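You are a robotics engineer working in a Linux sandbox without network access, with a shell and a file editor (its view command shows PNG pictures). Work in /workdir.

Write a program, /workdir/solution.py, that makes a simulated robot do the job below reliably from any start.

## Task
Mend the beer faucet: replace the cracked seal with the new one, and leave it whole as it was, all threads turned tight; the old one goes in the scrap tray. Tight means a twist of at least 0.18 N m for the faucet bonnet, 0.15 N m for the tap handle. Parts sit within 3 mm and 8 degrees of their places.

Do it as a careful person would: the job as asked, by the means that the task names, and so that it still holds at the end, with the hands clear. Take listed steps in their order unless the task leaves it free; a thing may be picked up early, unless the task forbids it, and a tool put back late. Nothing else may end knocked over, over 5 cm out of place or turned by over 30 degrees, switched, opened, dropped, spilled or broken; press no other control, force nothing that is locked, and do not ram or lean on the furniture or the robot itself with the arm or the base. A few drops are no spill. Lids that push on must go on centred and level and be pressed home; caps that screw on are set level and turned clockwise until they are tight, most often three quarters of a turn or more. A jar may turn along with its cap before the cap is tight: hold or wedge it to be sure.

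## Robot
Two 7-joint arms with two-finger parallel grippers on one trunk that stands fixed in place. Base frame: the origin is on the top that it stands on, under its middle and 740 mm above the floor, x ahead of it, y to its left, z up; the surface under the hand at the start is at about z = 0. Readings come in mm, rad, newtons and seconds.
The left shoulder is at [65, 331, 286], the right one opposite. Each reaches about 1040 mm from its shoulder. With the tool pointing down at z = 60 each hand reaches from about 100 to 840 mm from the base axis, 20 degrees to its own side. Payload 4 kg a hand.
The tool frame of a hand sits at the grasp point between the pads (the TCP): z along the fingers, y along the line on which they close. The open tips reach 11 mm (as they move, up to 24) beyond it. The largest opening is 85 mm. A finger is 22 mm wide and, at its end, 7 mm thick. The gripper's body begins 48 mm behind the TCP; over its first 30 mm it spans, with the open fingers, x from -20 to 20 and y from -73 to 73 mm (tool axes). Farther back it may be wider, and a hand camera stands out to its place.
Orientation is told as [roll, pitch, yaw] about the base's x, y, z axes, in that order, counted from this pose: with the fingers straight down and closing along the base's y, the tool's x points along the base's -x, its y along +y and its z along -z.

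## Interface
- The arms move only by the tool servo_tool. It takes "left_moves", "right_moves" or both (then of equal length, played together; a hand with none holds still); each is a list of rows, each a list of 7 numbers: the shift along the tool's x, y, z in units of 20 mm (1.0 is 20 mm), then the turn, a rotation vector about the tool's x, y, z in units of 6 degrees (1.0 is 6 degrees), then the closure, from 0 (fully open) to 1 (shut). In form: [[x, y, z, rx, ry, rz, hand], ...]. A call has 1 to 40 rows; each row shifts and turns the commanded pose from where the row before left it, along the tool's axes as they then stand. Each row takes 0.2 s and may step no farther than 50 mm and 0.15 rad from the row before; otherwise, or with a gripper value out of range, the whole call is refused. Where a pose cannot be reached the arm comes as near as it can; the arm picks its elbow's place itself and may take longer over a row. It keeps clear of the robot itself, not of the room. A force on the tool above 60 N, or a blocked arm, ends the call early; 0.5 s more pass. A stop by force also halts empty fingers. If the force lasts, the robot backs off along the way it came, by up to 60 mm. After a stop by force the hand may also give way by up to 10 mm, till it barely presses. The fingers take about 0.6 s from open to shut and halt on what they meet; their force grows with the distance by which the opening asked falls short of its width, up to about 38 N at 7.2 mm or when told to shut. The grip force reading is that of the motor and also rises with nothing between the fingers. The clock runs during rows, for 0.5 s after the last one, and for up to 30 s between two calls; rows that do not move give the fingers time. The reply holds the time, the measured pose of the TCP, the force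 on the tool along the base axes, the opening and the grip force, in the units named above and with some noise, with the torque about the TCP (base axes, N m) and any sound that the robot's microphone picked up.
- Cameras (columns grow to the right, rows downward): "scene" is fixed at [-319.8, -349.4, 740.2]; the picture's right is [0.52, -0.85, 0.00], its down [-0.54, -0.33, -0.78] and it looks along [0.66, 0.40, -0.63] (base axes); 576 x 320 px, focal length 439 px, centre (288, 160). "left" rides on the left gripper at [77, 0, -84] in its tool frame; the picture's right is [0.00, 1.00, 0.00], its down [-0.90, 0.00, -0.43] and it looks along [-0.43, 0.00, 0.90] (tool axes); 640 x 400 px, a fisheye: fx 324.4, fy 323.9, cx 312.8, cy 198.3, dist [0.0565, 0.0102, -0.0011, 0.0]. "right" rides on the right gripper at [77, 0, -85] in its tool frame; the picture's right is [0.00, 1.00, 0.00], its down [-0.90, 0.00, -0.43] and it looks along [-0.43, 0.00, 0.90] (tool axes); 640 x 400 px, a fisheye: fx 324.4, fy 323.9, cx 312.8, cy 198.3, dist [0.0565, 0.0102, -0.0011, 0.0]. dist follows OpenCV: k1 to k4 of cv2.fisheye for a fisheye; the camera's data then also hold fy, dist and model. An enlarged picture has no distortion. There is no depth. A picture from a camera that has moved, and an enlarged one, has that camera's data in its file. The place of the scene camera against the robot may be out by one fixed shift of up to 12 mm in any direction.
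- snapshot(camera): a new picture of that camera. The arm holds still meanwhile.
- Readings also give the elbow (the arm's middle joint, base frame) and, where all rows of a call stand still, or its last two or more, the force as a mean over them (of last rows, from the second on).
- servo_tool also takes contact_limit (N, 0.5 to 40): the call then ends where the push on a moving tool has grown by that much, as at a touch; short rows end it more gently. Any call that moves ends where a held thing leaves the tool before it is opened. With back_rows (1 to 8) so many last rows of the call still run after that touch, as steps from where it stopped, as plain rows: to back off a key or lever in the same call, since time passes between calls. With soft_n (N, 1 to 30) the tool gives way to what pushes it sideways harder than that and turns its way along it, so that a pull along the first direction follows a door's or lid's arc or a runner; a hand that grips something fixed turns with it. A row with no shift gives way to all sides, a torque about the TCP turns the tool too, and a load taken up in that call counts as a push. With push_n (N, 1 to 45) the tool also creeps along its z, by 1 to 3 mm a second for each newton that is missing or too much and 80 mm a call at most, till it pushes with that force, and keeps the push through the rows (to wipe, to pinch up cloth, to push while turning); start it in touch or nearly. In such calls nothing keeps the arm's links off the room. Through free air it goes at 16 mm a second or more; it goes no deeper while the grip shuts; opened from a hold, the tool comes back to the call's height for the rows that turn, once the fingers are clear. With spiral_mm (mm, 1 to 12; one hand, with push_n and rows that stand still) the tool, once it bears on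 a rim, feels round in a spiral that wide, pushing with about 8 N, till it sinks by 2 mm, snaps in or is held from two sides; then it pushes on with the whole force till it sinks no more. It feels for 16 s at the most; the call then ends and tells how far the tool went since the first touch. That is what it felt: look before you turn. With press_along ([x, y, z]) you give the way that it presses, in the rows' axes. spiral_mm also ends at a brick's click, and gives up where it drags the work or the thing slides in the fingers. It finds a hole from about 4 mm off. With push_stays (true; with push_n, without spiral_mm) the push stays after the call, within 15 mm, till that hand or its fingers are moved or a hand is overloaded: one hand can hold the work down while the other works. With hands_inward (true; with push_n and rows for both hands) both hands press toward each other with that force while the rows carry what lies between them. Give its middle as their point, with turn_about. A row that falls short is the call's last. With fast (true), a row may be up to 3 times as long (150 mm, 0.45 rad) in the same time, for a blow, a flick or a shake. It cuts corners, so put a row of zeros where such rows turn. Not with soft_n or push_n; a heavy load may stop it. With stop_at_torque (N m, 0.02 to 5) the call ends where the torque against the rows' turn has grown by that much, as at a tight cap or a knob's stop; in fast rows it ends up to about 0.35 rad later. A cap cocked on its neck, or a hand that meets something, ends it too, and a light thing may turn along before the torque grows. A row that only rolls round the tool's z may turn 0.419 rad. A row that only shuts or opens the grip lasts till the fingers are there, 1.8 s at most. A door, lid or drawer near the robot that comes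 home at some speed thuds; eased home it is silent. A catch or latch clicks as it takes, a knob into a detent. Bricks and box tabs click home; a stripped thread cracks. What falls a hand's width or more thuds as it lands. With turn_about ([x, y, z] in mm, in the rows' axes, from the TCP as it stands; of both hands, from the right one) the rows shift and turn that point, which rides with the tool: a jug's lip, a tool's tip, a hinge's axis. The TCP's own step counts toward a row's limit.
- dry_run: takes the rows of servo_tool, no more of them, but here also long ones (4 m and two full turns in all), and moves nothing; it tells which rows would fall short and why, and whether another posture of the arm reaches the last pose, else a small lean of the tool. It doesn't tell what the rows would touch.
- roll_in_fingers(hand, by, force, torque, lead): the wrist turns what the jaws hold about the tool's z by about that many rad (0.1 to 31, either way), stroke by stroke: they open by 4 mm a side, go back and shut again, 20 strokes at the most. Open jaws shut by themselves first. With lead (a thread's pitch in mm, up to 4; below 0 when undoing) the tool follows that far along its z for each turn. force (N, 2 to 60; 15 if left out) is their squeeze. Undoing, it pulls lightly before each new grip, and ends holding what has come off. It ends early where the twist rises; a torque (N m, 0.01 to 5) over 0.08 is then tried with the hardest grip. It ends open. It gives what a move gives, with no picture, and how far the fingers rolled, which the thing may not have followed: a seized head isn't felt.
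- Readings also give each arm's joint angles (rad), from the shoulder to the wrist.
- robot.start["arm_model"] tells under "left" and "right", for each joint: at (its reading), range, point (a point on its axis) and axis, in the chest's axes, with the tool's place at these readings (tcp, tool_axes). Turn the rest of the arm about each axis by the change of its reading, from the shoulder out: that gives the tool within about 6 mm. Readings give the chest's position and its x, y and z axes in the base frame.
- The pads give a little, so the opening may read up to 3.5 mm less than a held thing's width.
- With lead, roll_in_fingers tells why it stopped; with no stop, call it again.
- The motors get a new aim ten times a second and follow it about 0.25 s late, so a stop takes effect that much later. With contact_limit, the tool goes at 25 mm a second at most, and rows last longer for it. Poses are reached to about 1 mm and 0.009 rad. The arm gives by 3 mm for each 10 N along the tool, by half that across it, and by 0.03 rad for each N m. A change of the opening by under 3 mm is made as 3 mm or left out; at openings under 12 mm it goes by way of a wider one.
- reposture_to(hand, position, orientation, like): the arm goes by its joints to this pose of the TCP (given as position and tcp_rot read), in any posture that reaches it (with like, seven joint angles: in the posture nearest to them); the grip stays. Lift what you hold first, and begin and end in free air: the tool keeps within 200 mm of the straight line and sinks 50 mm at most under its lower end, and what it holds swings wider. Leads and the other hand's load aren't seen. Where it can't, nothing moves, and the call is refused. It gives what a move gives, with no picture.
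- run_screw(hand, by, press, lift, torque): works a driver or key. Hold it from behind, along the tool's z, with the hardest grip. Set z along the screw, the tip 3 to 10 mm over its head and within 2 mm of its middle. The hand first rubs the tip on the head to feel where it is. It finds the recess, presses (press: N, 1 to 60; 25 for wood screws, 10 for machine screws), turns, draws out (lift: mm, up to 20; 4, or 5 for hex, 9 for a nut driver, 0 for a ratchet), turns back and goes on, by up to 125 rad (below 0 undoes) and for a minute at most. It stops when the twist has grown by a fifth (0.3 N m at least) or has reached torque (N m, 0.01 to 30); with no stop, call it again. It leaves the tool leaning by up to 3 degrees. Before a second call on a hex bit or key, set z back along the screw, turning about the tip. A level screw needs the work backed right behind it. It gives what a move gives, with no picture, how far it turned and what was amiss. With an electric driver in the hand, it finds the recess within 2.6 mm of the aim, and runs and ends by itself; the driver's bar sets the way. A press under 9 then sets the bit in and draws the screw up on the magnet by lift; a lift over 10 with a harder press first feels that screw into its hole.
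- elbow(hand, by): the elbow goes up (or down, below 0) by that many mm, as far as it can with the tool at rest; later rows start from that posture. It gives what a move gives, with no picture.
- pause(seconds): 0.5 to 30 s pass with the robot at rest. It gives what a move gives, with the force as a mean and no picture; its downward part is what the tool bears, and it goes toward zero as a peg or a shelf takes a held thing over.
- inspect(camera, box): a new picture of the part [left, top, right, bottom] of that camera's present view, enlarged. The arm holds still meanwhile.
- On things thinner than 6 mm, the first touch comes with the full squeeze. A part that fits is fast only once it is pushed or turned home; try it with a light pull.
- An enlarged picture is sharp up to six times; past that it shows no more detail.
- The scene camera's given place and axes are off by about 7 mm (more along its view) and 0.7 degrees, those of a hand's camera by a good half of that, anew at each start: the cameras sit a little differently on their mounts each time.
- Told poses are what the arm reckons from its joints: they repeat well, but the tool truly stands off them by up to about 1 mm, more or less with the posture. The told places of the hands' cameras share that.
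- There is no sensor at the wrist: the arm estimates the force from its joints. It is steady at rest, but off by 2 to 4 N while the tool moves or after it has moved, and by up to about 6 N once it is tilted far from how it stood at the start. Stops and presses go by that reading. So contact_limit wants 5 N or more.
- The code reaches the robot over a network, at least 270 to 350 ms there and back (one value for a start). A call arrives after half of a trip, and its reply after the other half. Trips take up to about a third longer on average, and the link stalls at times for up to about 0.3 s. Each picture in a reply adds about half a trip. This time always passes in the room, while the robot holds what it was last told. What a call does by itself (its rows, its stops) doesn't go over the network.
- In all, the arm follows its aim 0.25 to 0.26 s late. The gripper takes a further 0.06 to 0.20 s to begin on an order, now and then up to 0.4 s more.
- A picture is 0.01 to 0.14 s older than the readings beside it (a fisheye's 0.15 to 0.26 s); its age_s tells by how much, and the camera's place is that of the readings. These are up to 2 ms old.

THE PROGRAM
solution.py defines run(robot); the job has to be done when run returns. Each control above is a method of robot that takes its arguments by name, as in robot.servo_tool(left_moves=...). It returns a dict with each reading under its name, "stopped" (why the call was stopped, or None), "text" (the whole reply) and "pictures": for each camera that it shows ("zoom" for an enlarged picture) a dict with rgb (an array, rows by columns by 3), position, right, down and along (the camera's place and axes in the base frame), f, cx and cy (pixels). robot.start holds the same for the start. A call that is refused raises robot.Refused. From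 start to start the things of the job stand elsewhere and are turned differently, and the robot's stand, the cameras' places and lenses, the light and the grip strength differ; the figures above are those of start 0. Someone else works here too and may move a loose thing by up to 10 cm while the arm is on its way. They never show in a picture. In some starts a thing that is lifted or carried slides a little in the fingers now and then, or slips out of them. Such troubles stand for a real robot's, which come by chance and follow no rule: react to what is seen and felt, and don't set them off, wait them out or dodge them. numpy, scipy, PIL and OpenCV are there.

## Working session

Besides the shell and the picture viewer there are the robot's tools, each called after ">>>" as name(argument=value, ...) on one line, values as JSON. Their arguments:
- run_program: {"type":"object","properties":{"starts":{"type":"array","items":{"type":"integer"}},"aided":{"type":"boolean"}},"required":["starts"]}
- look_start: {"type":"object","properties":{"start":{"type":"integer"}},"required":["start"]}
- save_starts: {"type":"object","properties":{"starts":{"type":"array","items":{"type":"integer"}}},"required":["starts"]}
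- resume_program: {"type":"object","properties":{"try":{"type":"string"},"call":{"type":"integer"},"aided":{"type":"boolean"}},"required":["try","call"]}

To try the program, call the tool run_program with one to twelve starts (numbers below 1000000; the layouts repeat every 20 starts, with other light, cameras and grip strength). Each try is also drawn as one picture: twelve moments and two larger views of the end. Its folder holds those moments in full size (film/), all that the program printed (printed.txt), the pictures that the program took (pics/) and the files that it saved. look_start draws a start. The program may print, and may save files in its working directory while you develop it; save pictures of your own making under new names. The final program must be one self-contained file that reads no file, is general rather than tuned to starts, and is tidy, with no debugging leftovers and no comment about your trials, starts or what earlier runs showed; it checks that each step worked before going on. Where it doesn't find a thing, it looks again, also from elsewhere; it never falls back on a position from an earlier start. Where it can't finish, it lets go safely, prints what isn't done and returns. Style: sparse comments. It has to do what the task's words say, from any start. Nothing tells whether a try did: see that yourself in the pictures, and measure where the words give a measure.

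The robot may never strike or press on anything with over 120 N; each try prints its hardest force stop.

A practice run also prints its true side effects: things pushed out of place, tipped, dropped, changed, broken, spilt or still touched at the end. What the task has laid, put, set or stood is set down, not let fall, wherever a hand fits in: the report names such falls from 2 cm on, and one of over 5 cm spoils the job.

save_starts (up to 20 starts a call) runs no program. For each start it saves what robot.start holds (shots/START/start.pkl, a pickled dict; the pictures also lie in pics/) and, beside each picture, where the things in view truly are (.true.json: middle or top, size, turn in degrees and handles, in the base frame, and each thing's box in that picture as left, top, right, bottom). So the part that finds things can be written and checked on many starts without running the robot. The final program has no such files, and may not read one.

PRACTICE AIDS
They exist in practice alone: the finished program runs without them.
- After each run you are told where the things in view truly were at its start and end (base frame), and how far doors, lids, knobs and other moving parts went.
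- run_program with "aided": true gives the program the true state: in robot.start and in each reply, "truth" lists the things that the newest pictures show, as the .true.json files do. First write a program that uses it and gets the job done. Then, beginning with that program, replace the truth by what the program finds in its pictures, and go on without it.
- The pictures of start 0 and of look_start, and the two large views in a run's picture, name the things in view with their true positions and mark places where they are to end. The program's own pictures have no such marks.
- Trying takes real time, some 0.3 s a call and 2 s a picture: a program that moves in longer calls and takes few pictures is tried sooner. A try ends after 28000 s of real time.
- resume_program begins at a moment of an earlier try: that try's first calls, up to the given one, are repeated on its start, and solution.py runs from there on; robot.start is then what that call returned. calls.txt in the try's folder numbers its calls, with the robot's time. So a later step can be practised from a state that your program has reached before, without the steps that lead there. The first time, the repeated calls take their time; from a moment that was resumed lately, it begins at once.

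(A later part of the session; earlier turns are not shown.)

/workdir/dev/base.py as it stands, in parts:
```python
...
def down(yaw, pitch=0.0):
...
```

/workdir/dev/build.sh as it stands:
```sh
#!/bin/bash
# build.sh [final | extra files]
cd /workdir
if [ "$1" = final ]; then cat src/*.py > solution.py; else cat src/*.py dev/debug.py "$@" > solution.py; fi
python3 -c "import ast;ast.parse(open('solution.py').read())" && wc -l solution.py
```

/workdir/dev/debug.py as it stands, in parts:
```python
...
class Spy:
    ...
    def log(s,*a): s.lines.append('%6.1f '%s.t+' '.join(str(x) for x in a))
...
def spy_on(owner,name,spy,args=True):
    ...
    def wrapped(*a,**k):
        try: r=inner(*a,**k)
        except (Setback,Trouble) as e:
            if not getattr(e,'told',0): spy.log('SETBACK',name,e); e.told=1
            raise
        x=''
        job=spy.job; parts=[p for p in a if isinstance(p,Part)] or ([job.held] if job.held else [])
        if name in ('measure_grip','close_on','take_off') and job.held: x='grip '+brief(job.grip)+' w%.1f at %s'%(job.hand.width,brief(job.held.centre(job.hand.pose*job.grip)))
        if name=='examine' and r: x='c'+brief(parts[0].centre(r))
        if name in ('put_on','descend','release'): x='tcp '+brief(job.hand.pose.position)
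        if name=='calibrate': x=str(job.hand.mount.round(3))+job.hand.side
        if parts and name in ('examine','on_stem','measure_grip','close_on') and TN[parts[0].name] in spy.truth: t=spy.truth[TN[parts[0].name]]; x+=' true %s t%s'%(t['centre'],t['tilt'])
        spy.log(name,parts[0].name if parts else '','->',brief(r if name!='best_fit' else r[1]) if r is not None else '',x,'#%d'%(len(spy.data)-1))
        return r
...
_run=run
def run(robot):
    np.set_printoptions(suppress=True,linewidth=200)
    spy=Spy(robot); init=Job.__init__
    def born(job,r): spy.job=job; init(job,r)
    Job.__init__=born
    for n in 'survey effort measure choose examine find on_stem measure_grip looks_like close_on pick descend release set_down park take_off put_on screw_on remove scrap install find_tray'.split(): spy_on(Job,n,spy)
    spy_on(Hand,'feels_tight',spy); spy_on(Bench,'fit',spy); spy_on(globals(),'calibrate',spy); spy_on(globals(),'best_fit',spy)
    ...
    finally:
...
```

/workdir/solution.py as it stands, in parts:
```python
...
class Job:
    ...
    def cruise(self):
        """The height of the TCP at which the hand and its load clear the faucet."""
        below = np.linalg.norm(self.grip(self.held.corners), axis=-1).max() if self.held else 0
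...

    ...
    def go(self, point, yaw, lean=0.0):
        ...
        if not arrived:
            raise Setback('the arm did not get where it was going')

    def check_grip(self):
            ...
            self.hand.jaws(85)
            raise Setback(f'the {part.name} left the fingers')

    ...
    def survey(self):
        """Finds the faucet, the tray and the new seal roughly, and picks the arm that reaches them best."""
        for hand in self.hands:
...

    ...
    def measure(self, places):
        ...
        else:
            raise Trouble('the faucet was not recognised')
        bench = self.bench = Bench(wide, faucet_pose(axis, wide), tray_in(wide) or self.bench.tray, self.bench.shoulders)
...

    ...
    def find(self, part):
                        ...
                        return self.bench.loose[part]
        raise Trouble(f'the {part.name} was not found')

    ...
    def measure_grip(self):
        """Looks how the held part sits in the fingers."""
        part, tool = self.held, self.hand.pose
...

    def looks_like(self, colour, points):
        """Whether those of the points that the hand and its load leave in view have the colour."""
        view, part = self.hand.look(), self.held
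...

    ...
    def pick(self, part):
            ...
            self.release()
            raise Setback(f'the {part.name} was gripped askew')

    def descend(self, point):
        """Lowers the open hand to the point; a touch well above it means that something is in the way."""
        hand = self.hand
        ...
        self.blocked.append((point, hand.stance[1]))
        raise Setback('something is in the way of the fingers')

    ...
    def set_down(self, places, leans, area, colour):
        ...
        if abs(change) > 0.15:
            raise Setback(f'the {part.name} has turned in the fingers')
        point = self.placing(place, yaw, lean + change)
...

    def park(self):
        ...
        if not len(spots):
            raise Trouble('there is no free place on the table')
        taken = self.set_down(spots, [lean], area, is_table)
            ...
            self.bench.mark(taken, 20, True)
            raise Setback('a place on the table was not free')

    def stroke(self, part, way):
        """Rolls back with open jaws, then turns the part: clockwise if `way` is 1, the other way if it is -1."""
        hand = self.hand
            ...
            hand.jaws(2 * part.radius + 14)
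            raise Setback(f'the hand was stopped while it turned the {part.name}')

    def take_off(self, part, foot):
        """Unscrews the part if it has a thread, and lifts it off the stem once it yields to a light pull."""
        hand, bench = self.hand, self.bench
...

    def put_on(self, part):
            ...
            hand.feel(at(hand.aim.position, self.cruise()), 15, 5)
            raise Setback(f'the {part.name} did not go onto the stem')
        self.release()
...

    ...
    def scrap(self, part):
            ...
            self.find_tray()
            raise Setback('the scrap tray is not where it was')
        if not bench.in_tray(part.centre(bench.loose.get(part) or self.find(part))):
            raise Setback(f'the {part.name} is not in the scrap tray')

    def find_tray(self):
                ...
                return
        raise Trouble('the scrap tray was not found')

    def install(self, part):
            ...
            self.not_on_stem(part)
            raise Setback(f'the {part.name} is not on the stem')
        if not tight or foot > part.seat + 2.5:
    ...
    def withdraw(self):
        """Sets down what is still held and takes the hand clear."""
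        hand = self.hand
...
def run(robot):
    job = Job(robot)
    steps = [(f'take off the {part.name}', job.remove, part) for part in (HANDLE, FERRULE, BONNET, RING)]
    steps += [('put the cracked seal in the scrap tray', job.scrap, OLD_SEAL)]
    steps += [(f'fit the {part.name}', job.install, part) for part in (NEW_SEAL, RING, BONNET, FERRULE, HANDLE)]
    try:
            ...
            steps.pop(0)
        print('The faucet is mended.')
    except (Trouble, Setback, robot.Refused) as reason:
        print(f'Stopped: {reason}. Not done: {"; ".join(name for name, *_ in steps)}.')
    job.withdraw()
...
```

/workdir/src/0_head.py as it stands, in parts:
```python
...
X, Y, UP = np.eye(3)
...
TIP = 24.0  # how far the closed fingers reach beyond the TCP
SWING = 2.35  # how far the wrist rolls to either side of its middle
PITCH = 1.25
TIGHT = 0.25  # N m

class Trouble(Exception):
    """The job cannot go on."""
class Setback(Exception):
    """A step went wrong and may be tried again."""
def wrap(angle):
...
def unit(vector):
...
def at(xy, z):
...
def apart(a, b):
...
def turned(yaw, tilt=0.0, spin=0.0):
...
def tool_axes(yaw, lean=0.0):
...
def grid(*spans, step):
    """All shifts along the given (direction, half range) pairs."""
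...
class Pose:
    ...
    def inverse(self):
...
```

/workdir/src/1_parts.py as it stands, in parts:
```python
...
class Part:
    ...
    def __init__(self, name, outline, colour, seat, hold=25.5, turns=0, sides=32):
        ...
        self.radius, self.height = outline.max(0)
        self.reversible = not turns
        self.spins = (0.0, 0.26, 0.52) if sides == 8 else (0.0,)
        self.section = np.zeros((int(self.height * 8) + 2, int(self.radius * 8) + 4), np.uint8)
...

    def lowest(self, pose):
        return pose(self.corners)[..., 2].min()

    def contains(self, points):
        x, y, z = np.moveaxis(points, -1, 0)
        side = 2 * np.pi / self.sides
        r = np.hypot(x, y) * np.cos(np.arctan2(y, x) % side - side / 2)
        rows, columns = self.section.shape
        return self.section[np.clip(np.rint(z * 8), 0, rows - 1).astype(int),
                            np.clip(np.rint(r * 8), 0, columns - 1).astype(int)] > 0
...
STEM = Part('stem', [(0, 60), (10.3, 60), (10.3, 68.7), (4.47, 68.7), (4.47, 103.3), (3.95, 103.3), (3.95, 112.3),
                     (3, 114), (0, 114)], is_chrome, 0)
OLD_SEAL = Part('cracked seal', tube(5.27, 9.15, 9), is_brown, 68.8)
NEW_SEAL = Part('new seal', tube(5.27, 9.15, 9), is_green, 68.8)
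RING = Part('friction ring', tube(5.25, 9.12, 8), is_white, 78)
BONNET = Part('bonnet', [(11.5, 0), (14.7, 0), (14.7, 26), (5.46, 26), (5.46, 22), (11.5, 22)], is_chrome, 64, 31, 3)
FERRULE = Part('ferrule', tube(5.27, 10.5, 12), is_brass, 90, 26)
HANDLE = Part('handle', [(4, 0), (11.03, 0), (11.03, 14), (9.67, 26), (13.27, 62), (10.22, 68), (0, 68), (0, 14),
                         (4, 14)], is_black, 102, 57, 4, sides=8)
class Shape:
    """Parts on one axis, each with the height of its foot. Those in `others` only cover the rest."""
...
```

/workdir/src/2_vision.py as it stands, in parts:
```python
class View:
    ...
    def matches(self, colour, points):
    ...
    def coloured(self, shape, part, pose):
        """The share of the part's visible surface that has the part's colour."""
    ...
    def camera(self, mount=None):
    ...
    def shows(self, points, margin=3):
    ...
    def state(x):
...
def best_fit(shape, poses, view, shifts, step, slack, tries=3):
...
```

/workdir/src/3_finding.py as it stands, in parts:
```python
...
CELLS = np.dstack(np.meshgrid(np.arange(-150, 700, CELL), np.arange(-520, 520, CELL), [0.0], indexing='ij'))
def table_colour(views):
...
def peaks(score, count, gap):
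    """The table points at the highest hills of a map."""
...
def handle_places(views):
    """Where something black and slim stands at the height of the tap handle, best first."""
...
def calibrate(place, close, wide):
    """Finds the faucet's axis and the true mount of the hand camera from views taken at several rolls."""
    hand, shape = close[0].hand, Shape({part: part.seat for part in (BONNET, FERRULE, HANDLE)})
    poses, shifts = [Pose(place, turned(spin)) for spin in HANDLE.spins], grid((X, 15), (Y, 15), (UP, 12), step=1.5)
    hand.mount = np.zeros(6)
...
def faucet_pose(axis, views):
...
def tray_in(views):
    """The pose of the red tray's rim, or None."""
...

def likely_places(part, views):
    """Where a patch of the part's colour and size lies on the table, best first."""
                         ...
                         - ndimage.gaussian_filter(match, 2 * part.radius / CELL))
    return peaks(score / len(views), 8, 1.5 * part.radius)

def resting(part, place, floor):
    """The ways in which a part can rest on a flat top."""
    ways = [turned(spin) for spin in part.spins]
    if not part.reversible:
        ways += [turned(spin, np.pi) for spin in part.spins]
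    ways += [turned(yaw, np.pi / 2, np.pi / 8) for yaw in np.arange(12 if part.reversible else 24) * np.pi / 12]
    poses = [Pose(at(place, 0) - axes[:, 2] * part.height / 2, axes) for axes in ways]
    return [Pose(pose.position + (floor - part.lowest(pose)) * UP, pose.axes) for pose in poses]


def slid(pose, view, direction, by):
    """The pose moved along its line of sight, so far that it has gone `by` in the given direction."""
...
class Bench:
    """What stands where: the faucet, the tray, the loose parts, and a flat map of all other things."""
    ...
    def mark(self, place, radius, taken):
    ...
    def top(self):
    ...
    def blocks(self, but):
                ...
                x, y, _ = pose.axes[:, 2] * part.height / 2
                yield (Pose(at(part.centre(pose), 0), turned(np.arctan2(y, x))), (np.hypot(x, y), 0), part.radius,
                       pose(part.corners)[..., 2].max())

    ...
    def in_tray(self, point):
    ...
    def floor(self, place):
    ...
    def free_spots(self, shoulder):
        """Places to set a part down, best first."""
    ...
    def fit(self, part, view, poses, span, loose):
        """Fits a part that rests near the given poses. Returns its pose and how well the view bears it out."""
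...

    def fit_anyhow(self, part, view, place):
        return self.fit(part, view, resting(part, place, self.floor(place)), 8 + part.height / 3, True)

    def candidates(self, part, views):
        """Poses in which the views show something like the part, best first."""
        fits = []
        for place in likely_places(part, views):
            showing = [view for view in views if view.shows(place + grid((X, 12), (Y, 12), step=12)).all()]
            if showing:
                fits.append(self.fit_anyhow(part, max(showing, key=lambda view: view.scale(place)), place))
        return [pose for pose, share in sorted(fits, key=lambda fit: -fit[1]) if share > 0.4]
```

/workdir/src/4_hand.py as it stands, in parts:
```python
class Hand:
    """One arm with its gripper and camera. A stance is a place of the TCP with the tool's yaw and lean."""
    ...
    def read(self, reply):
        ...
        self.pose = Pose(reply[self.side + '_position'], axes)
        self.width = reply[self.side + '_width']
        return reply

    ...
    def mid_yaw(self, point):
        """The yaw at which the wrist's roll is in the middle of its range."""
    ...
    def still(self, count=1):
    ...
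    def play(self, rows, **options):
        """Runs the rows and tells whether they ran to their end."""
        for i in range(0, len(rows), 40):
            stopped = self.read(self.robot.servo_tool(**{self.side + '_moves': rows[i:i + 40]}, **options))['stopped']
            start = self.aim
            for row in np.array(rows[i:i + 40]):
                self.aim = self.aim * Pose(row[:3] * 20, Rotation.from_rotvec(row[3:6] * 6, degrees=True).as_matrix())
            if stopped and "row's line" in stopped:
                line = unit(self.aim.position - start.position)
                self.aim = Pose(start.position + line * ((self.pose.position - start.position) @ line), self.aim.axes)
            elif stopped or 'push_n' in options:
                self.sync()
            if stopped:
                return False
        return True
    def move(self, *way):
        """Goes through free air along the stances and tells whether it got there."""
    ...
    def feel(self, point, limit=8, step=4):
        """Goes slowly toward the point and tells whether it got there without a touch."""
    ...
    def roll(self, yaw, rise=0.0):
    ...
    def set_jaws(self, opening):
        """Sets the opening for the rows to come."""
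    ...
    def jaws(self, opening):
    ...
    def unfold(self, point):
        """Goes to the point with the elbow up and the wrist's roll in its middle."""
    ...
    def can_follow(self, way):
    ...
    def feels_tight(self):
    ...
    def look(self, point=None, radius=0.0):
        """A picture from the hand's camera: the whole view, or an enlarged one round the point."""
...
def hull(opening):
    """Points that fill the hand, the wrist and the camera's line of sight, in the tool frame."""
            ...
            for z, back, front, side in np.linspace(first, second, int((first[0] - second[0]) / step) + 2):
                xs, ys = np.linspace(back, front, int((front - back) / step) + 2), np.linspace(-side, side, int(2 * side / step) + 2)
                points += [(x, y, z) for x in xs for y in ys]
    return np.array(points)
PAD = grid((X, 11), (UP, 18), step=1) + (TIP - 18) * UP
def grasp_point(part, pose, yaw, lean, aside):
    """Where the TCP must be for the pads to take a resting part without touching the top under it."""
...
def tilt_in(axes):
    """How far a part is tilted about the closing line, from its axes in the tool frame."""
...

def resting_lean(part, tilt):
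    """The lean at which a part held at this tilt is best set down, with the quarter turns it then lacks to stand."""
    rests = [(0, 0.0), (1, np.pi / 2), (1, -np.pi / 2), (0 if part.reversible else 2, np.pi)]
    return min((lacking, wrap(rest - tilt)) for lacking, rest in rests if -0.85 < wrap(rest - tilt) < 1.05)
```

```bash
cd /workdir && python3 - <<'EOF'
s=open('src/3_finding.py').read()
s=s.replace('''def likely_places(part, views):''','''def likely_places(part, views, where=True):''')
s=s.replace("return peaks(score / len(views), 8, 1.5 * part.radius)","return peaks(where * score / len(views), 8, 1.5 * part.radius)")
s=s.replace('''    """The ways in which a part can rest on a flat top."""
    ways = [turned(spin) for spin in part.spins]
    if not part.reversible:
        ways += [turned(spin, np.pi) for spin in part.spins]
    ways += [turned(yaw, np.pi / 2, np.pi / 8) for yaw in np.arange(12 if part.reversible else 24) * np.pi / 12]
    poses = [Pose(at(place, 0) - axes[:, 2] * part.height / 2, axes) for axes in ways]
    return [Pose(pose.position + (floor - part.lowest(pose)) * UP, pose.axes) for pose in poses]
''','''    """The poses in which a part can rest on a flat top: upright, on its side and, if that differs, on its head."""
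    upright, on_head = ([turned(spin, tilt) for spin in part.spins] for tilt in (0, np.pi))
    on_side = [turned(yaw, np.pi / 2, np.pi / 8) for yaw in np.arange(12 if part.reversible else 24) * np.pi / 12]
    for ways in (upright, on_side, on_head)[:2 if part.reversible else 3]:
        yield [Pose(at(place - axes[:, 2] * part.height / 2, floor - part.lowest(Pose([0, 0, 0], axes))), axes)
               for axes in ways]
''')
i=s.index("    def fit_anyhow(")
s=s[:i]+'''    def fit_anyhow(self, part, view, place):
        fits = [self.fit(part, view, poses, 8 + part.height / 3, True) for poses in resting(part, place, self.floor(place))]
        return max(fits, key=lambda fit: fit[1] + 0.05 * (fit is fits[0]))

    def candidates(self, part, view):
        """Poses in which the view shows something like the part, best first."""
        places = likely_places(part, [view], (self.tall > -15) & (apart(CELLS, view.told.position) < 420))
        fits = sorted((self.fit_anyhow(part, view, place) for place in places), key=lambda fit: -fit[1])
        return [pose for pose, share in fits if share > 0.4]


'''
open('src/3_finding.py','w').write(s)
s=open('src/4_hand.py').read()
s=s.replace("        self.width = reply[self.side + '_width']\n        return reply","        self.width, self.stopped = reply[self.side + '_width'], reply.get('stopped') or ''\n        return reply")
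s=s.replace("""            stopped = self.read(self.robot.servo_tool(**{self.side + '_moves': rows[i:i + 40]}, **options))['stopped']
""","""            self.read(self.robot.servo_tool(**{self.side + '_moves': rows[i:i + 40]}, **options))
""").replace("""if stopped and "row's line" in stopped:""","""if "row's line" in self.stopped:""").replace("elif stopped or","elif self.stopped or").replace("            if stopped:\n","            if self.stopped:\n")
s=s.replace("""                xs, ys = np.linspace(back, front, int((front - back) / step) + 2), np.linspace(-side, side, int(2 * side / step) + 2)
                points += [(x, y, z) for x in xs for y in ys]""","""                points += [(x, y, z) for x in np.linspace(back, front, int((front - back) / step) + 2)
                           for y in np.linspace(-side, side, int(2 * side / step) + 2)]""")
open('src/4_hand.py','w').write(s)
s=open('src/1_parts.py').read()
s=s.replace("        self.reversible = not turns\n","        self.opening = 2 * self.radius + 14\n        self.reversible = not turns\n")
s=s.replace('''    def lowest(self, pose):
        return pose(self.corners)[..., 2].min()
''','''    def lowest(self, pose):
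        return pose(self.corners)[..., 2].min()

    def highest(self, pose):
        return pose(self.corners)[..., 2].max()

    def spun(self, pose):
        return [Pose(pose.position, pose.axes @ turned(spin)) for spin in self.spins]
''')
open('src/1_parts.py','w').write(s)
s=open('src/3_finding.py').read()
s=s.replace("""                yield (Pose(at(part.centre(pose), 0), turned(np.arctan2(y, x))), (np.hypot(x, y), 0), part.radius,
                       pose(part.corners)[..., 2].max())""","""                flat = Pose(at(part.centre(pose), 0), turned(np.arctan2(y, x)))
                yield flat, (np.hypot(x, y), 0), part.radius, part.highest(pose)""")
s=s.replace("[Pose(place, turned(spin)) for spin in HANDLE.spins]","HANDLE.spun(Pose(place))")
open('src/3_finding.py','w').write(s)
EOF
cat > src/5_job.py <<'EOF'
class Job:
    def __init__(self, robot):
        self.robot = robot
        self.hands = [Hand(robot, 'right'), Hand(robot, 'left')]
        self.hand, self.bench = self.hands[0], None
        self.held, self.grip = None, None  # the part in the fingers, and its pose in the tool frame
        self.blocked, self.knocks = [], 0

    # Getting about

    def cruise(self):
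        """The height of the TCP at which the hand and its load clear the faucet."""
        below = np.linalg.norm(self.grip(self.held.corners), axis=-1).max() if self.held else 0
        return (self.bench.top() if self.bench else 200) + 16 + max(below, TIP)

    def way_to(self, point, yaw, lean):
        here, *angles = self.hand.stance
        if apart(point, here) < 12 and np.abs(np.subtract(angles, [yaw, lean])).max() < 0.16:
            return [(point, yaw, lean)]
        z = self.cruise()
        return [(at(here, max(z, here[2])), *angles), (at(point, max(z, point[2])), yaw, lean), (point, yaw, lean)]

    def go(self, point, yaw, lean=0.0):
        arrived = self.hand.move(*self.way_to(point, yaw, lean))
        self.knocks += 'force' in self.hand.stopped
        self.check_grip()
        if not arrived:
            self.blocked.append((point, yaw))
            raise (Trouble if self.knocks > 2 else Setback)('the arm did not get where it was going')

    def check_grip(self):
        hand, part = self.hand, self.held
        if part and (hand.width < 12 or 'left the tool' in hand.stopped):
            self.release()
            if apart(hand.pose.position, self.bench.axis) < 40:
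                self.bench.stack.append(part)  # it may have fallen onto the stem
            raise Setback(f'the {part.name} left the fingers')

    def rolls(self, point):
        return self.hand.mid_yaw(point) + np.linspace(-SWING, SWING, 19)

    def choose(self, options, part, floor):
        """Of options (cost, point, yaw, lean, detail), the best that the arm can reach with room round the hand."""
        hand, points = self.hand, hull(part.opening)

        def rated(cost, point, yaw, lean, detail):
            tool = Pose(point, tool_axes(yaw, lean))
            room = self.bench.room(tool(points), part, floor).min()
            cost += 0.1 * max(25 - room, 0) + max(6 - room, 0) + 0.3 * abs(yaw - hand.mid_yaw(point))
            cost += 0.2 * max(250 - apart(tool(-250 * UP), hand.shoulder), 0)
            cost += 6 * sum(apart(point, place) < 25 and abs(wrap(yaw - angle)) < 0.6 for place, angle in self.blocked)
            return cost, point, yaw, lean, detail

        for option in sorted((rated(*option) for option in options), key=lambda option: option[0])[:50]:
            if hand.can_follow(self.way_to(*option[1:4])):
                return option
        raise Setback(f'the place of the {part.name} is out of reach')

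    def grasps(self, part, pose):
        """The options for taking a resting part; their detail is a shift along the pads."""
        x, y, z = pose.axes[:, 2]
        yaws, mid = self.rolls(pose.position), self.hand.mid_yaw(pose.position)
        if abs(z) < 0.7:
            yaws = [mid + wrap(np.arctan2(y, x) + turn - mid) for turn in (0, np.pi)]
        for yaw in yaws:
            for lean in LEANS:
                lacking, next_lean = resting_lean(part, tool_axes(yaw, lean).T @ pose.axes)
                cost = 25 * lacking + 8 * max(abs(lean), abs(next_lean))
                for aside in (0, -5, 5) if lean == 0 else (0,):
                    yield cost + 0.4 * abs(aside), grasp_point(part, pose, yaw, lean, aside), yaw, lean, aside

    def placings(self, places, leans):
        """The options for setting the held part down; their detail is the place."""
        return [(2 * rank + 8 * abs(lean), self.placing(place, yaw, lean), yaw, lean, place)
                for rank, place in enumerate(places) for yaw in self.rolls(place) for lean in leans]

    def placing(self, place, yaw, lean):
        """Where the TCP is when the held part's middle is over the place and the part or a pad touches down."""
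        tool = Pose(np.zeros(3), tool_axes(yaw, lean))
        lowest = min(self.held.lowest(tool * self.grip), tool(PAD)[:, 2].min())
        return place - at(self.held.centre(tool * self.grip), lowest)

    # Looking

    def look_round(self, point, count, *zoom):
        hand, views = self.hand, []
        yaws = hand.mid_yaw(point) + np.linspace(-SWING, SWING, count)
        if hand.stance[1] > yaws.mean():
            yaws = yaws[::-1]
        self.go(point, yaws[0])
        for yaw in yaws:
            hand.roll(yaw)
            views.append(hand.look(*zoom))
        if hand.table is None:
            hand.table = table_colour(views)
        return views

    def survey(self):
        """Finds the faucet, the tray and the new seal roughly, and picks the arm that reaches them best."""
        for hand in self.hands:
            here, yaw, _ = hand.stance
            hand.move((at(here, max(here[2], 450)), yaw, 0))
        right, left = self.hands
        left.unfold(left.rest)
        right.unfold(np.array([320, -60, 420]))
        for lookout in ([320, -30, 350], [300, 130, 380], [330, -190, 380]):
            views = self.look_round(np.array(lookout), 6)
            places, tray = handle_places(views), tray_in(views)
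            if len(places) and tray and self.map_table(views, places[0], tray):
                break
        if not self.bench:
            raise Trouble('the faucet or the scrap tray was not found')
        self.go(right.rest, right.mid_yaw(right.rest))
        targets = [*self.bench.loose.values(), self.bench.tray * Pose(4 * UP)]
        self.hand = min(self.hands, key=lambda hand: self.effort(hand, targets))
        return places

    def map_table(self, views, axis, tray):
        """Makes a new map and tells whether the new seal is on it."""
        bench = self.bench = Bench(views, faucet_pose(axis, views), tray, [hand.shoulder for hand in self.hands])
        for place in likely_places(NEW_SEAL, views, bench.tall > -15)[:1]:
            bench.mark(place, 22, False)
            bench.loose[NEW_SEAL] = Pose(place)
        return NEW_SEAL in bench.loose

    def effort(self, hand, targets):
        self.hand, total = hand, 0.02 * max(350 - apart(self.bench.axis, hand.shoulder), 0)
        for pose in targets:
            total += 0.01 * max(350 - apart(pose.position, hand.shoulder), 0)
            try:
                total += self.choose(self.grasps(NEW_SEAL, pose), NEW_SEAL, pose.position[2])[0]
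            except Setback:
                total += 1000
        return total

    def measure(self, places):
        """Measures the faucet closely, and with it the camera's mount, and maps the table anew."""
        for place in places:
            wide = self.look_round(at(place, 300), 6)
            place = min([*handle_places(wide), place + 40 * X], key=lambda other: apart(other, place))
            axis, share = calibrate(place, self.look_round(at(place, 220), 4, at(place, 130), 58), wide)
            if share > 0.5:
                self.map_table(wide, axis, tray_in(wide) or self.bench.tray)
                return
        raise Trouble('the faucet was not recognised')

    def examine(self, part, pose):
        """Looks closely at a part that should rest at the pose. Notes where it is and returns that, or None."""
        bench, centre = self.bench, part.centre(pose)
        view = self.hand.look(centre, part.height / 2 + part.radius + 14)
        seen, share = bench.fit(part, view, part.spun(pose), 10, False)
        if share < 0.85:
            other, rival = bench.fit_anyhow(part, view, centre)
            if rival > share + 0.05:
                seen, share = other, rival
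        bench.loose.pop(part, None)
        if share > 0.58:
            bench.loose[part] = seen
        return bench.loose.get(part)

    def find(self, part, near=None):
        """Searches the table for a part, first near the hand or the given place, then all round the faucet."""
        hand, axis = self.hand, self.bench.axis
        lookouts = [hand.aim.position if near is None else near, axis]
        lookouts += [axis + 140 * turned(yaw)[:, 0] for yaw in np.arange(6) * np.pi / 3]
        for lookout in lookouts:
            for turn in (0, 2.1, -2.1):
                stance = at(lookout, 250), hand.mid_yaw(lookout) + turn, 0
                if self.bench.room(at(lookout, 100)[None])[0] > -20 and hand.can_follow(self.way_to(*stance)):
                    self.go(*stance)
                    hand.jaws(85)
                    for pose in self.bench.candidates(part, hand.look())[:3]:
                        if self.examine(part, pose):
                            return self.bench.loose[part]
        raise Trouble(f'the {part.name} was not found')

    def locate(self, part):
        return self.bench.loose.get(part) or self.find(part)

    def find_tray(self):
        bench = self.bench
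        for lookout in (at(bench.axis, 300), at((bench.axis + bench.tray.position) / 2, 380)):
            tray = tray_in(self.look_round(lookout, 6))
            if tray:
                bench.tray = tray
                return
        raise Trouble('the scrap tray was not found')

    def on_stem(self, part):
        """The height of the part's foot on the stem."""
        hand, axis, shape = self.hand, self.bench.axis, Shape({part: part.seat}, {STEM: 0})
        rises = np.arange(-2, STEM.height - part.seat, 0.7)[:, None] * UP
        for turn in (0, 1.6, -1.6):
            self.go(at(axis, self.cruise()), hand.mid_yaw(axis) + turn)
            view = hand.look(at(axis, part.seat + part.height / 2 + 8), part.height / 2 + 22)
            pose, share = best_fit(shape, part.spun(Pose(axis)), view, rises, 1, np.diag([0.3, 0.3, 2, 0.01, 0.01, 0.15]))
            rise = pose.position[2]
            if share > 0.62 and view.coloured(shape, part, pose) > 0.2 and rise > -3:
                return part.seat + (rise - 0.7 if rise > 3 else 0)
        self.bench.stack.remove(part)
        raise Setback(f'the {part.name} is not on the stem')

    def measure_grip(self):
        """Looks how the held part sits in the fingers."""
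        part, tool = self.held, self.hand.pose
        expected, pads = tool * self.grip, tool * Pose(15 * UP)
        view = self.hand.look(part.centre(expected), part.height / 2 + part.radius + 14)
        poses = [pose for tilt in (0, -0.2, 0.2, -0.4, 0.4)
                 for pose in part.spun(pads * Pose(np.zeros(3), turned(0, tilt)) * pads.inverse() * expected)]
        slack = np.diag([2, 0.7, 2, 0.02, 0.1, 0.15]) @ np.kron(np.eye(2), tool.axes.T)
        x, _, z = tool.axes.T
        pose, share = best_fit(Shape({part: 0}), poses, view, grid((x, 9), (z, 9), step=1), 1, slack)
        # One view tells depth only roughly, so a small slip along the fingers is not believed.
        slip = (pose.position - expected.position) @ z
        if share > 0.6:
            self.grip = tool.inverse() * (slid(pose, view, z, -slip) if abs(slip) < 2.5 else pose)

    def looks_like(self, colour, points):
        """Whether those of the points that the hand and its load leave in view have the colour."""
        view, part = self.hand.look(), self.held
        eye = view.camera().position
        aside = np.cross(unit(points - eye), part.centre(view.tool * self.grip) - eye)
        points = points[np.linalg.norm(aside, axis=1) > np.hypot(part.height / 2, part.radius) + 4]
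        return not len(points) or view.matches(colour, points).sum() >= 0.88 * view.shows(points).sum()

    # Handling

    def descend(self, point):
        """Lowers the open hand to the point; a touch well above it means that something is in the way."""
        hand = self.hand
        for _ in range(2):
            if hand.feel(point):
                return
            if hand.pose.position[2] < point[2] + 2.5:
                hand.play(hand.rows([(hand.aim.position + UP, *hand.stance[1:])], 2))
                return
        self.blocked.append((point, hand.stance[1]))
        raise Setback('something is in the way of the fingers')

    def hold(self, part, pose):
        """Notes that the fingers have closed on a part that stood at the pose; closing has centred it."""
        grip = self.hand.pose.inverse() * pose
        self.held, self.grip = part, Pose(grip.position - part.centre(grip)[1] * Y, grip.axes)
        self.check_grip()

    def release(self):
        part, self.held = self.held, None
        self.hand.jaws(max(self.hand.width + 10, part.opening))

    def pick(self, part):
        hand, bench = self.hand, self.bench
        pose = self.locate(part)
        del bench.loose[part]
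        _, point, yaw, lean, aside = self.choose(self.grasps(part, pose), part, part.lowest(pose))
        clear = max(part.highest(pose) + TIP - point[2], 8)
        hand.set_jaws(part.opening)
        self.go(point + (clear + 45) * UP, yaw, lean)
        for rise, tolerance in ((clear + 8, 10), (0, 3), (None, 3)):
            seen = self.examine(part, pose)
            if (not seen or apart(part.centre(seen), part.centre(pose)) > tolerance
                    or seen.axes[:, 2] @ pose.axes[:, 2] < 0.985):
                raise Setback(f'the {part.name} is not as it was last seen')
            pose = seen
            if rise is not None:
                self.descend(grasp_point(part, pose, yaw, lean, aside) + rise * UP)
        del bench.loose[part]
        hand.jaws(0)
        self.hold(part, pose)
        if abs(hand.width - 2 * part.radius) > 5:
            self.release()
            raise Setback(f'the {part.name} was gripped askew')

    def set_down(self, place, yaw, lean, area, colour):
        """Sets the held part on the place, provided that the area round it has the colour and nothing is in the way."""
        hand, part = self.hand, self.held
        point = self.placing(place, yaw, lean)
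        for z in (self.cruise(), point[2] + 40):
            self.go(at(point, z), yaw, lean)
            if not self.looks_like(colour, place + area):
                return False
        tilt = tilt_in(self.grip.axes)
        self.measure_grip()
        change = wrap(tilt - tilt_in(self.grip.axes))
        if abs(change) > 0.15:
            raise Setback(f'the {part.name} has turned in the fingers')
        lean += change
        point = self.placing(place, yaw, lean)
        self.go(point + 30 * UP, yaw, lean)
        for rise, limit, step in ((7, 8, 4), (-10, 7, 2)):
            hand.feel(point + rise * UP, limit, step)
            self.check_grip()
        if hand.pose.position[2] > point[2] + 9:
            return False
        pose = hand.pose * self.grip
        self.release()
        self.go(hand.aim.position + 50 * UP, yaw, lean)
        self.examine(part, Pose(pose.position + (place[2] - part.lowest(pose)) * UP, pose.axes))
        return True

    def park(self):
        spots = self.bench.free_spots(self.hand.shoulder)
        if not len(spots):
            raise Trouble('there is no free place on the table')
        _, lean = resting_lean(self.held, self.grip.axes)
        *_, yaw, lean, spot = self.choose(self.placings(spots, [lean]), self.held, 0)
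        if not self.set_down(spot, yaw, lean, grid((X, 18), (Y, 18), step=3), is_table):
            self.bench.mark(spot, 20, True)
            raise Setback('a place on the table was not free')

    def stroke(self, part, way):
        """Rolls back with open jaws, then turns the part: clockwise if `way` is 1, the other way if it is -1."""
        hand = self.hand
        mid, z = hand.mid_yaw(self.bench.axis), hand.aim.position[2]
        hand.set_jaws(part.opening)
        if hand.roll(mid + way * SWING):
            hand.set_jaws(0)
            if hand.roll(mid - way * SWING, max(-way * PITCH * SWING / np.pi, part.seat + part.hold - z)):
                return
        hand.jaws(part.opening)
        raise Setback(f'the hand was stopped while it turned the {part.name}')

    def take_off(self, part, foot):
        """Unscrews the part if it has a thread, and lifts it off the stem once it yields to a light pull."""
        hand, bench = self.hand, self.bench
        hand.set_jaws(part.opening)
        self.go(at(bench.axis, self.cruise()), hand.mid_yaw(bench.axis))
        self.descend(at(bench.axis, foot + part.hold))
        for count in range(1, 2 * part.turns + 3):
            if part.turns:
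                self.stroke(part, -1)
            else:
                hand.jaws(0)
            if count * SWING / np.pi < part.turns - (foot - part.seat + 2) / PITCH:
                continue
            start, free = hand.stance, min(hand.pose.position[2] - part.hold, max(foot, part.loose))
            pose = hand.pose.inverse() * Pose(at(bench.axis, max(free, foot)))
            if hand.feel(start[0] + 8 * UP, 10, 2) and hand.pose.position[2] > start[0][2] + 6:
                bench.stack.remove(part)
                self.hold(part, hand.pose * pose)
                return self.lift()
            if hand.width < 12 or 'left the tool' in hand.stopped:
                break
            hand.play(hand.rows([start], 3))
        hand.jaws(part.opening)
        raise Setback(f'the {part.name} did not come off')

    def lift(self):
        """Draws the held part straight up off the stem."""
        hand, part = self.hand, self.held
        for _ in range(2):
            done = hand.feel(at(hand.aim.position, self.cruise()), 12, 5)
            self.check_grip()
            if done:
                return
        self.release()
        self.bench.stack.append(part)
        raise Setback(f'the {part.name} caught on the stem')

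    def holds_straight(self):
        lacking, lean = resting_lean(self.held, self.grip.axes)
        return not lacking and abs(lean) < 0.12

    def put_on(self, part):
        hand, bench = self.hand, self.bench
        yaw = hand.mid_yaw(bench.axis)
        if self.holds_straight():
            self.go(at(bench.axis, self.cruise()), yaw)
            self.measure_grip()
        if not self.holds_straight():
            self.park()
            raise Setback(f'the {part.name} had to be gripped anew')
        _, lean = resting_lean(part, self.grip.axes)
        self.go(self.placing(at(bench.axis, STEM.height + 5), yaw, lean), yaw, lean)
        seated = self.placing(at(bench.axis, part.loose), yaw, lean)
        hand.feel(seated - 4 * UP, 8, 3)
        self.check_grip()
        if hand.pose.position[2] > seated[2] + 2.5:
            hand.play(hand.still(3), push_n=8, spiral_mm=3)
            self.check_grip()
        if hand.pose.position[2] > seated[2] + 4.5:
            self.lift()
            raise Setback(f'the {part.name} did not go onto the stem')
        self.release()
        bench.stack.append(part)

    def screw_on(self, part):
        """Turns the part home and tells whether it then resists the twist that counts as tight."""
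        hand, axis = self.hand, self.bench.axis
        mid, needed = hand.mid_yaw(axis), int((part.turns + 0.4) * np.pi / SWING) + 1
        hand.set_jaws(part.opening)
        self.go(at(axis, part.loose + part.hold), mid)
        for count in range(1, needed + 4):
            self.stroke(part, 1)
            if count >= needed:
                hand.set_jaws(part.opening)
                hand.roll(mid)
                tight = hand.feels_tight()
                hand.jaws(part.opening)
                self.go(at(axis, part.seat + part.hold), mid)
                if tight:
                    return True
        return False

    # The steps. Each takes up the work from whatever state a setback has left.

    def remove(self, part):
        if part in self.bench.stack:
            self.take_off(part, self.on_stem(part))
        if self.held:
            self.park()
        self.locate(part)

    def scrap(self, part):
        bench = self.bench
        if part in bench.stack:
            self.take_off(part, self.on_stem(part))
        elif not self.held:
            if bench.in_tray(part.centre(self.locate(part))):
                return
            self.pick(part)
        *_, yaw, lean, place = self.choose(self.placings([bench.tray(4 * UP)], LEANS), part, 4)
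        if not self.set_down(place, yaw, lean, grid((X, 42), (Y, 30), step=6) @ bench.tray.axes.T, is_red):
            self.find_tray()
            raise Setback('the scrap tray is not where it was')
        if not bench.in_tray(part.centre(self.locate(part))):
            raise Setback(f'the {part.name} is not in the scrap tray')

    def install(self, part):
        if part in self.bench.stack:
            self.check_seat(part, part.loose)
        else:
            if not self.held:
                self.pick(part)
            self.put_on(part)
        if part.turns and not self.screw_on(part):
            self.take_off(part, self.on_stem(part))
            raise Setback(f'the {part.name} did not get tight')
        self.check_seat(part, part.seat)

    def check_seat(self, part, seat):
        foot = self.on_stem(part)
        if foot > seat + 2:
            self.take_off(part, foot)
            raise Setback(f'the {part.name} did not sit in its place')

    def check_scrap(self, part):
        before = self.bench.loose.get(part)
        if before and apart(self.find(part, before.position).position, before.position) > 10:
            self.find_tray()
        self.scrap(part)

    def persist(self, step, part):
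        for _ in range(12):
            try:
                return step(part)
            except (Setback, self.robot.Refused) as setback:
                print(f'Trying again: {setback}.')
        raise Trouble('too many tries failed')

    def withdraw(self):
        """Sets down what is still held and takes the hand clear."""
        hand = self.hand
        for _ in range(3):
            try:
                if self.held:
                    self.park()
            except (Setback, Trouble, self.robot.Refused) as reason:
                print(f'While setting a part down: {reason}.')
        if self.held:
            hand.feel(at(hand.aim.position, TIP))
            self.release()
        here, yaw, lean = hand.stance
        hand.move((at(here, max(here[2], 260)), yaw, lean), (hand.rest, hand.mid_yaw(hand.rest), 0))


def run(robot):
    job = Job(robot)
    steps = [(f'take off the {part.name}', job.remove, part) for part in (HANDLE, FERRULE, BONNET, RING)]
    steps += [('put the cracked seal in the scrap tray', job.scrap, OLD_SEAL)]
    steps += [(f'fit the {part.name}', job.install, part) for part in (NEW_SEAL, RING, BONNET, FERRULE, HANDLE)]
    steps += [('check that the cracked seal is still in the tray', job.check_scrap, OLD_SEAL)]
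    try:
        job.measure(job.survey())
        while steps:
            job.persist(*steps[0][1:])
            steps.pop(0)
        print('The faucet is mended.')
    except (Trouble, Setback, robot.Refused) as reason:
        print(f'Stopped: {reason}. Not done: {"; ".join(name for name, *_ in steps)}.')
    job.withdraw()
EOF
python3 - <<'EOF'
import re
s=open('/workdir/src/5_job.py').read()
s=s.replace("""            start, free = hand.stance, min(hand.pose.position[2] - part.hold, max(foot, part.loose))
            pose = hand.pose.inverse() * Pose(at(bench.axis, max(free, foot)))
""","""            start, grip = hand.stance, hand.pose.inverse() * Pose(at(bench.axis, hand.pose.position[2] - part.hold))
""").replace("self.hold(part, hand.pose * pose)\n                return self.lift()","self.hold(part, hand.pose * grip)\n                return self.lift()")
open('/workdir/src/5_job.py','w').write(s)
s=open('/workdir/src/4_hand.py').read()
s=s.replace('''def resting_lean(part, tilt):
    """The lean at which a part held at this tilt is best set down, with the quarter turns it then lacks to stand."""
''','''def resting_lean(part, axes):
    """The lean at which a held part is best set down, after the quarter turns that it then still lacks to stand."""
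    tilt = tilt_in(axes)
''')
open('/workdir/src/4_hand.py','w').write(s)
s=open('/workdir/src/0_head.py').read()
s=s.replace("PITCH = 1.25\n","LEANS = (0, -0.26, 0.26, -0.52, 0.52, -0.79, 0.79, 1.0)\nPITCH = 1.25\n")
open('/workdir/src/0_head.py','w').write(s)
s=open('/workdir/src/1_parts.py').read()
s=s.replace("        self.reversible = not turns\n","        self.loose = seat + turns * PITCH\n        self.reversible = not turns\n")
open('/workdir/src/1_parts.py','w').write(s)
s=open('/workdir/dev/debug.py').read()
s=s.replace("close_on","hold").replace("find_tray'","find_tray check_scrap'")
open('/workdir/dev/debug.py','w').write(s)
EOF
cat > dev/exp_drop.py <<'EOF'

def EXPERIMENT(spy):
    rng=np.random.default_rng(int(abs(sum(spy.start['left_position']))*10)+SEED)
    moments=[(p,ph) for p in DROP for ph in (0,1) if not (p is OLD_SEAL and ph) and not (p is NEW_SEAL and not ph)]
    todo=[moments[i] for i in rng.choice(len(moments),NDROP,replace=False)]
    go=Job.go; state={'phase':0}; inst=Job.install
    def install(job,part): state['phase']=1; return inst(job,part)
    def dropping(job,point,yaw,lean=0.0):
        key=(job.held,state['phase']); here,y0,l0=job.hand.stance
        if key in todo and apart(point,here)>50:
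            todo.remove(key); f=rng.uniform(0.05,0.95); H=job.hand
            way=job.way_to(here+(point-here)*f,y0+(yaw-y0)*f,l0+(lean-l0)*f); way=way[:2] if len(way)>1 else [(at(here,job.cruise()),y0,l0)]
            rows=H.rows(way,40); H.set_jaws(H.width+6); rows+=H.rows([(H.aim.position,*H.stance[1:])],40); H.play(rows); H.jaws(0)
            spy.log('=== DROP',job.held.name,H.pose.position.round()); job.check_grip()
        return go(job,point,yaw,lean)
    Job.go=dropping; Job.install=install
    _run(spy)
EOF
cat > /tmp/cfg.py <<'EOF'
SEED,NDROP,DROP=0,3,[HANDLE,BONNET,FERRULE,RING,OLD_SEAL,NEW_SEAL]
EOF
dev/build.sh dev/exp_drop.py /tmp/cfg.py
```

```text
1345 solution.py
```

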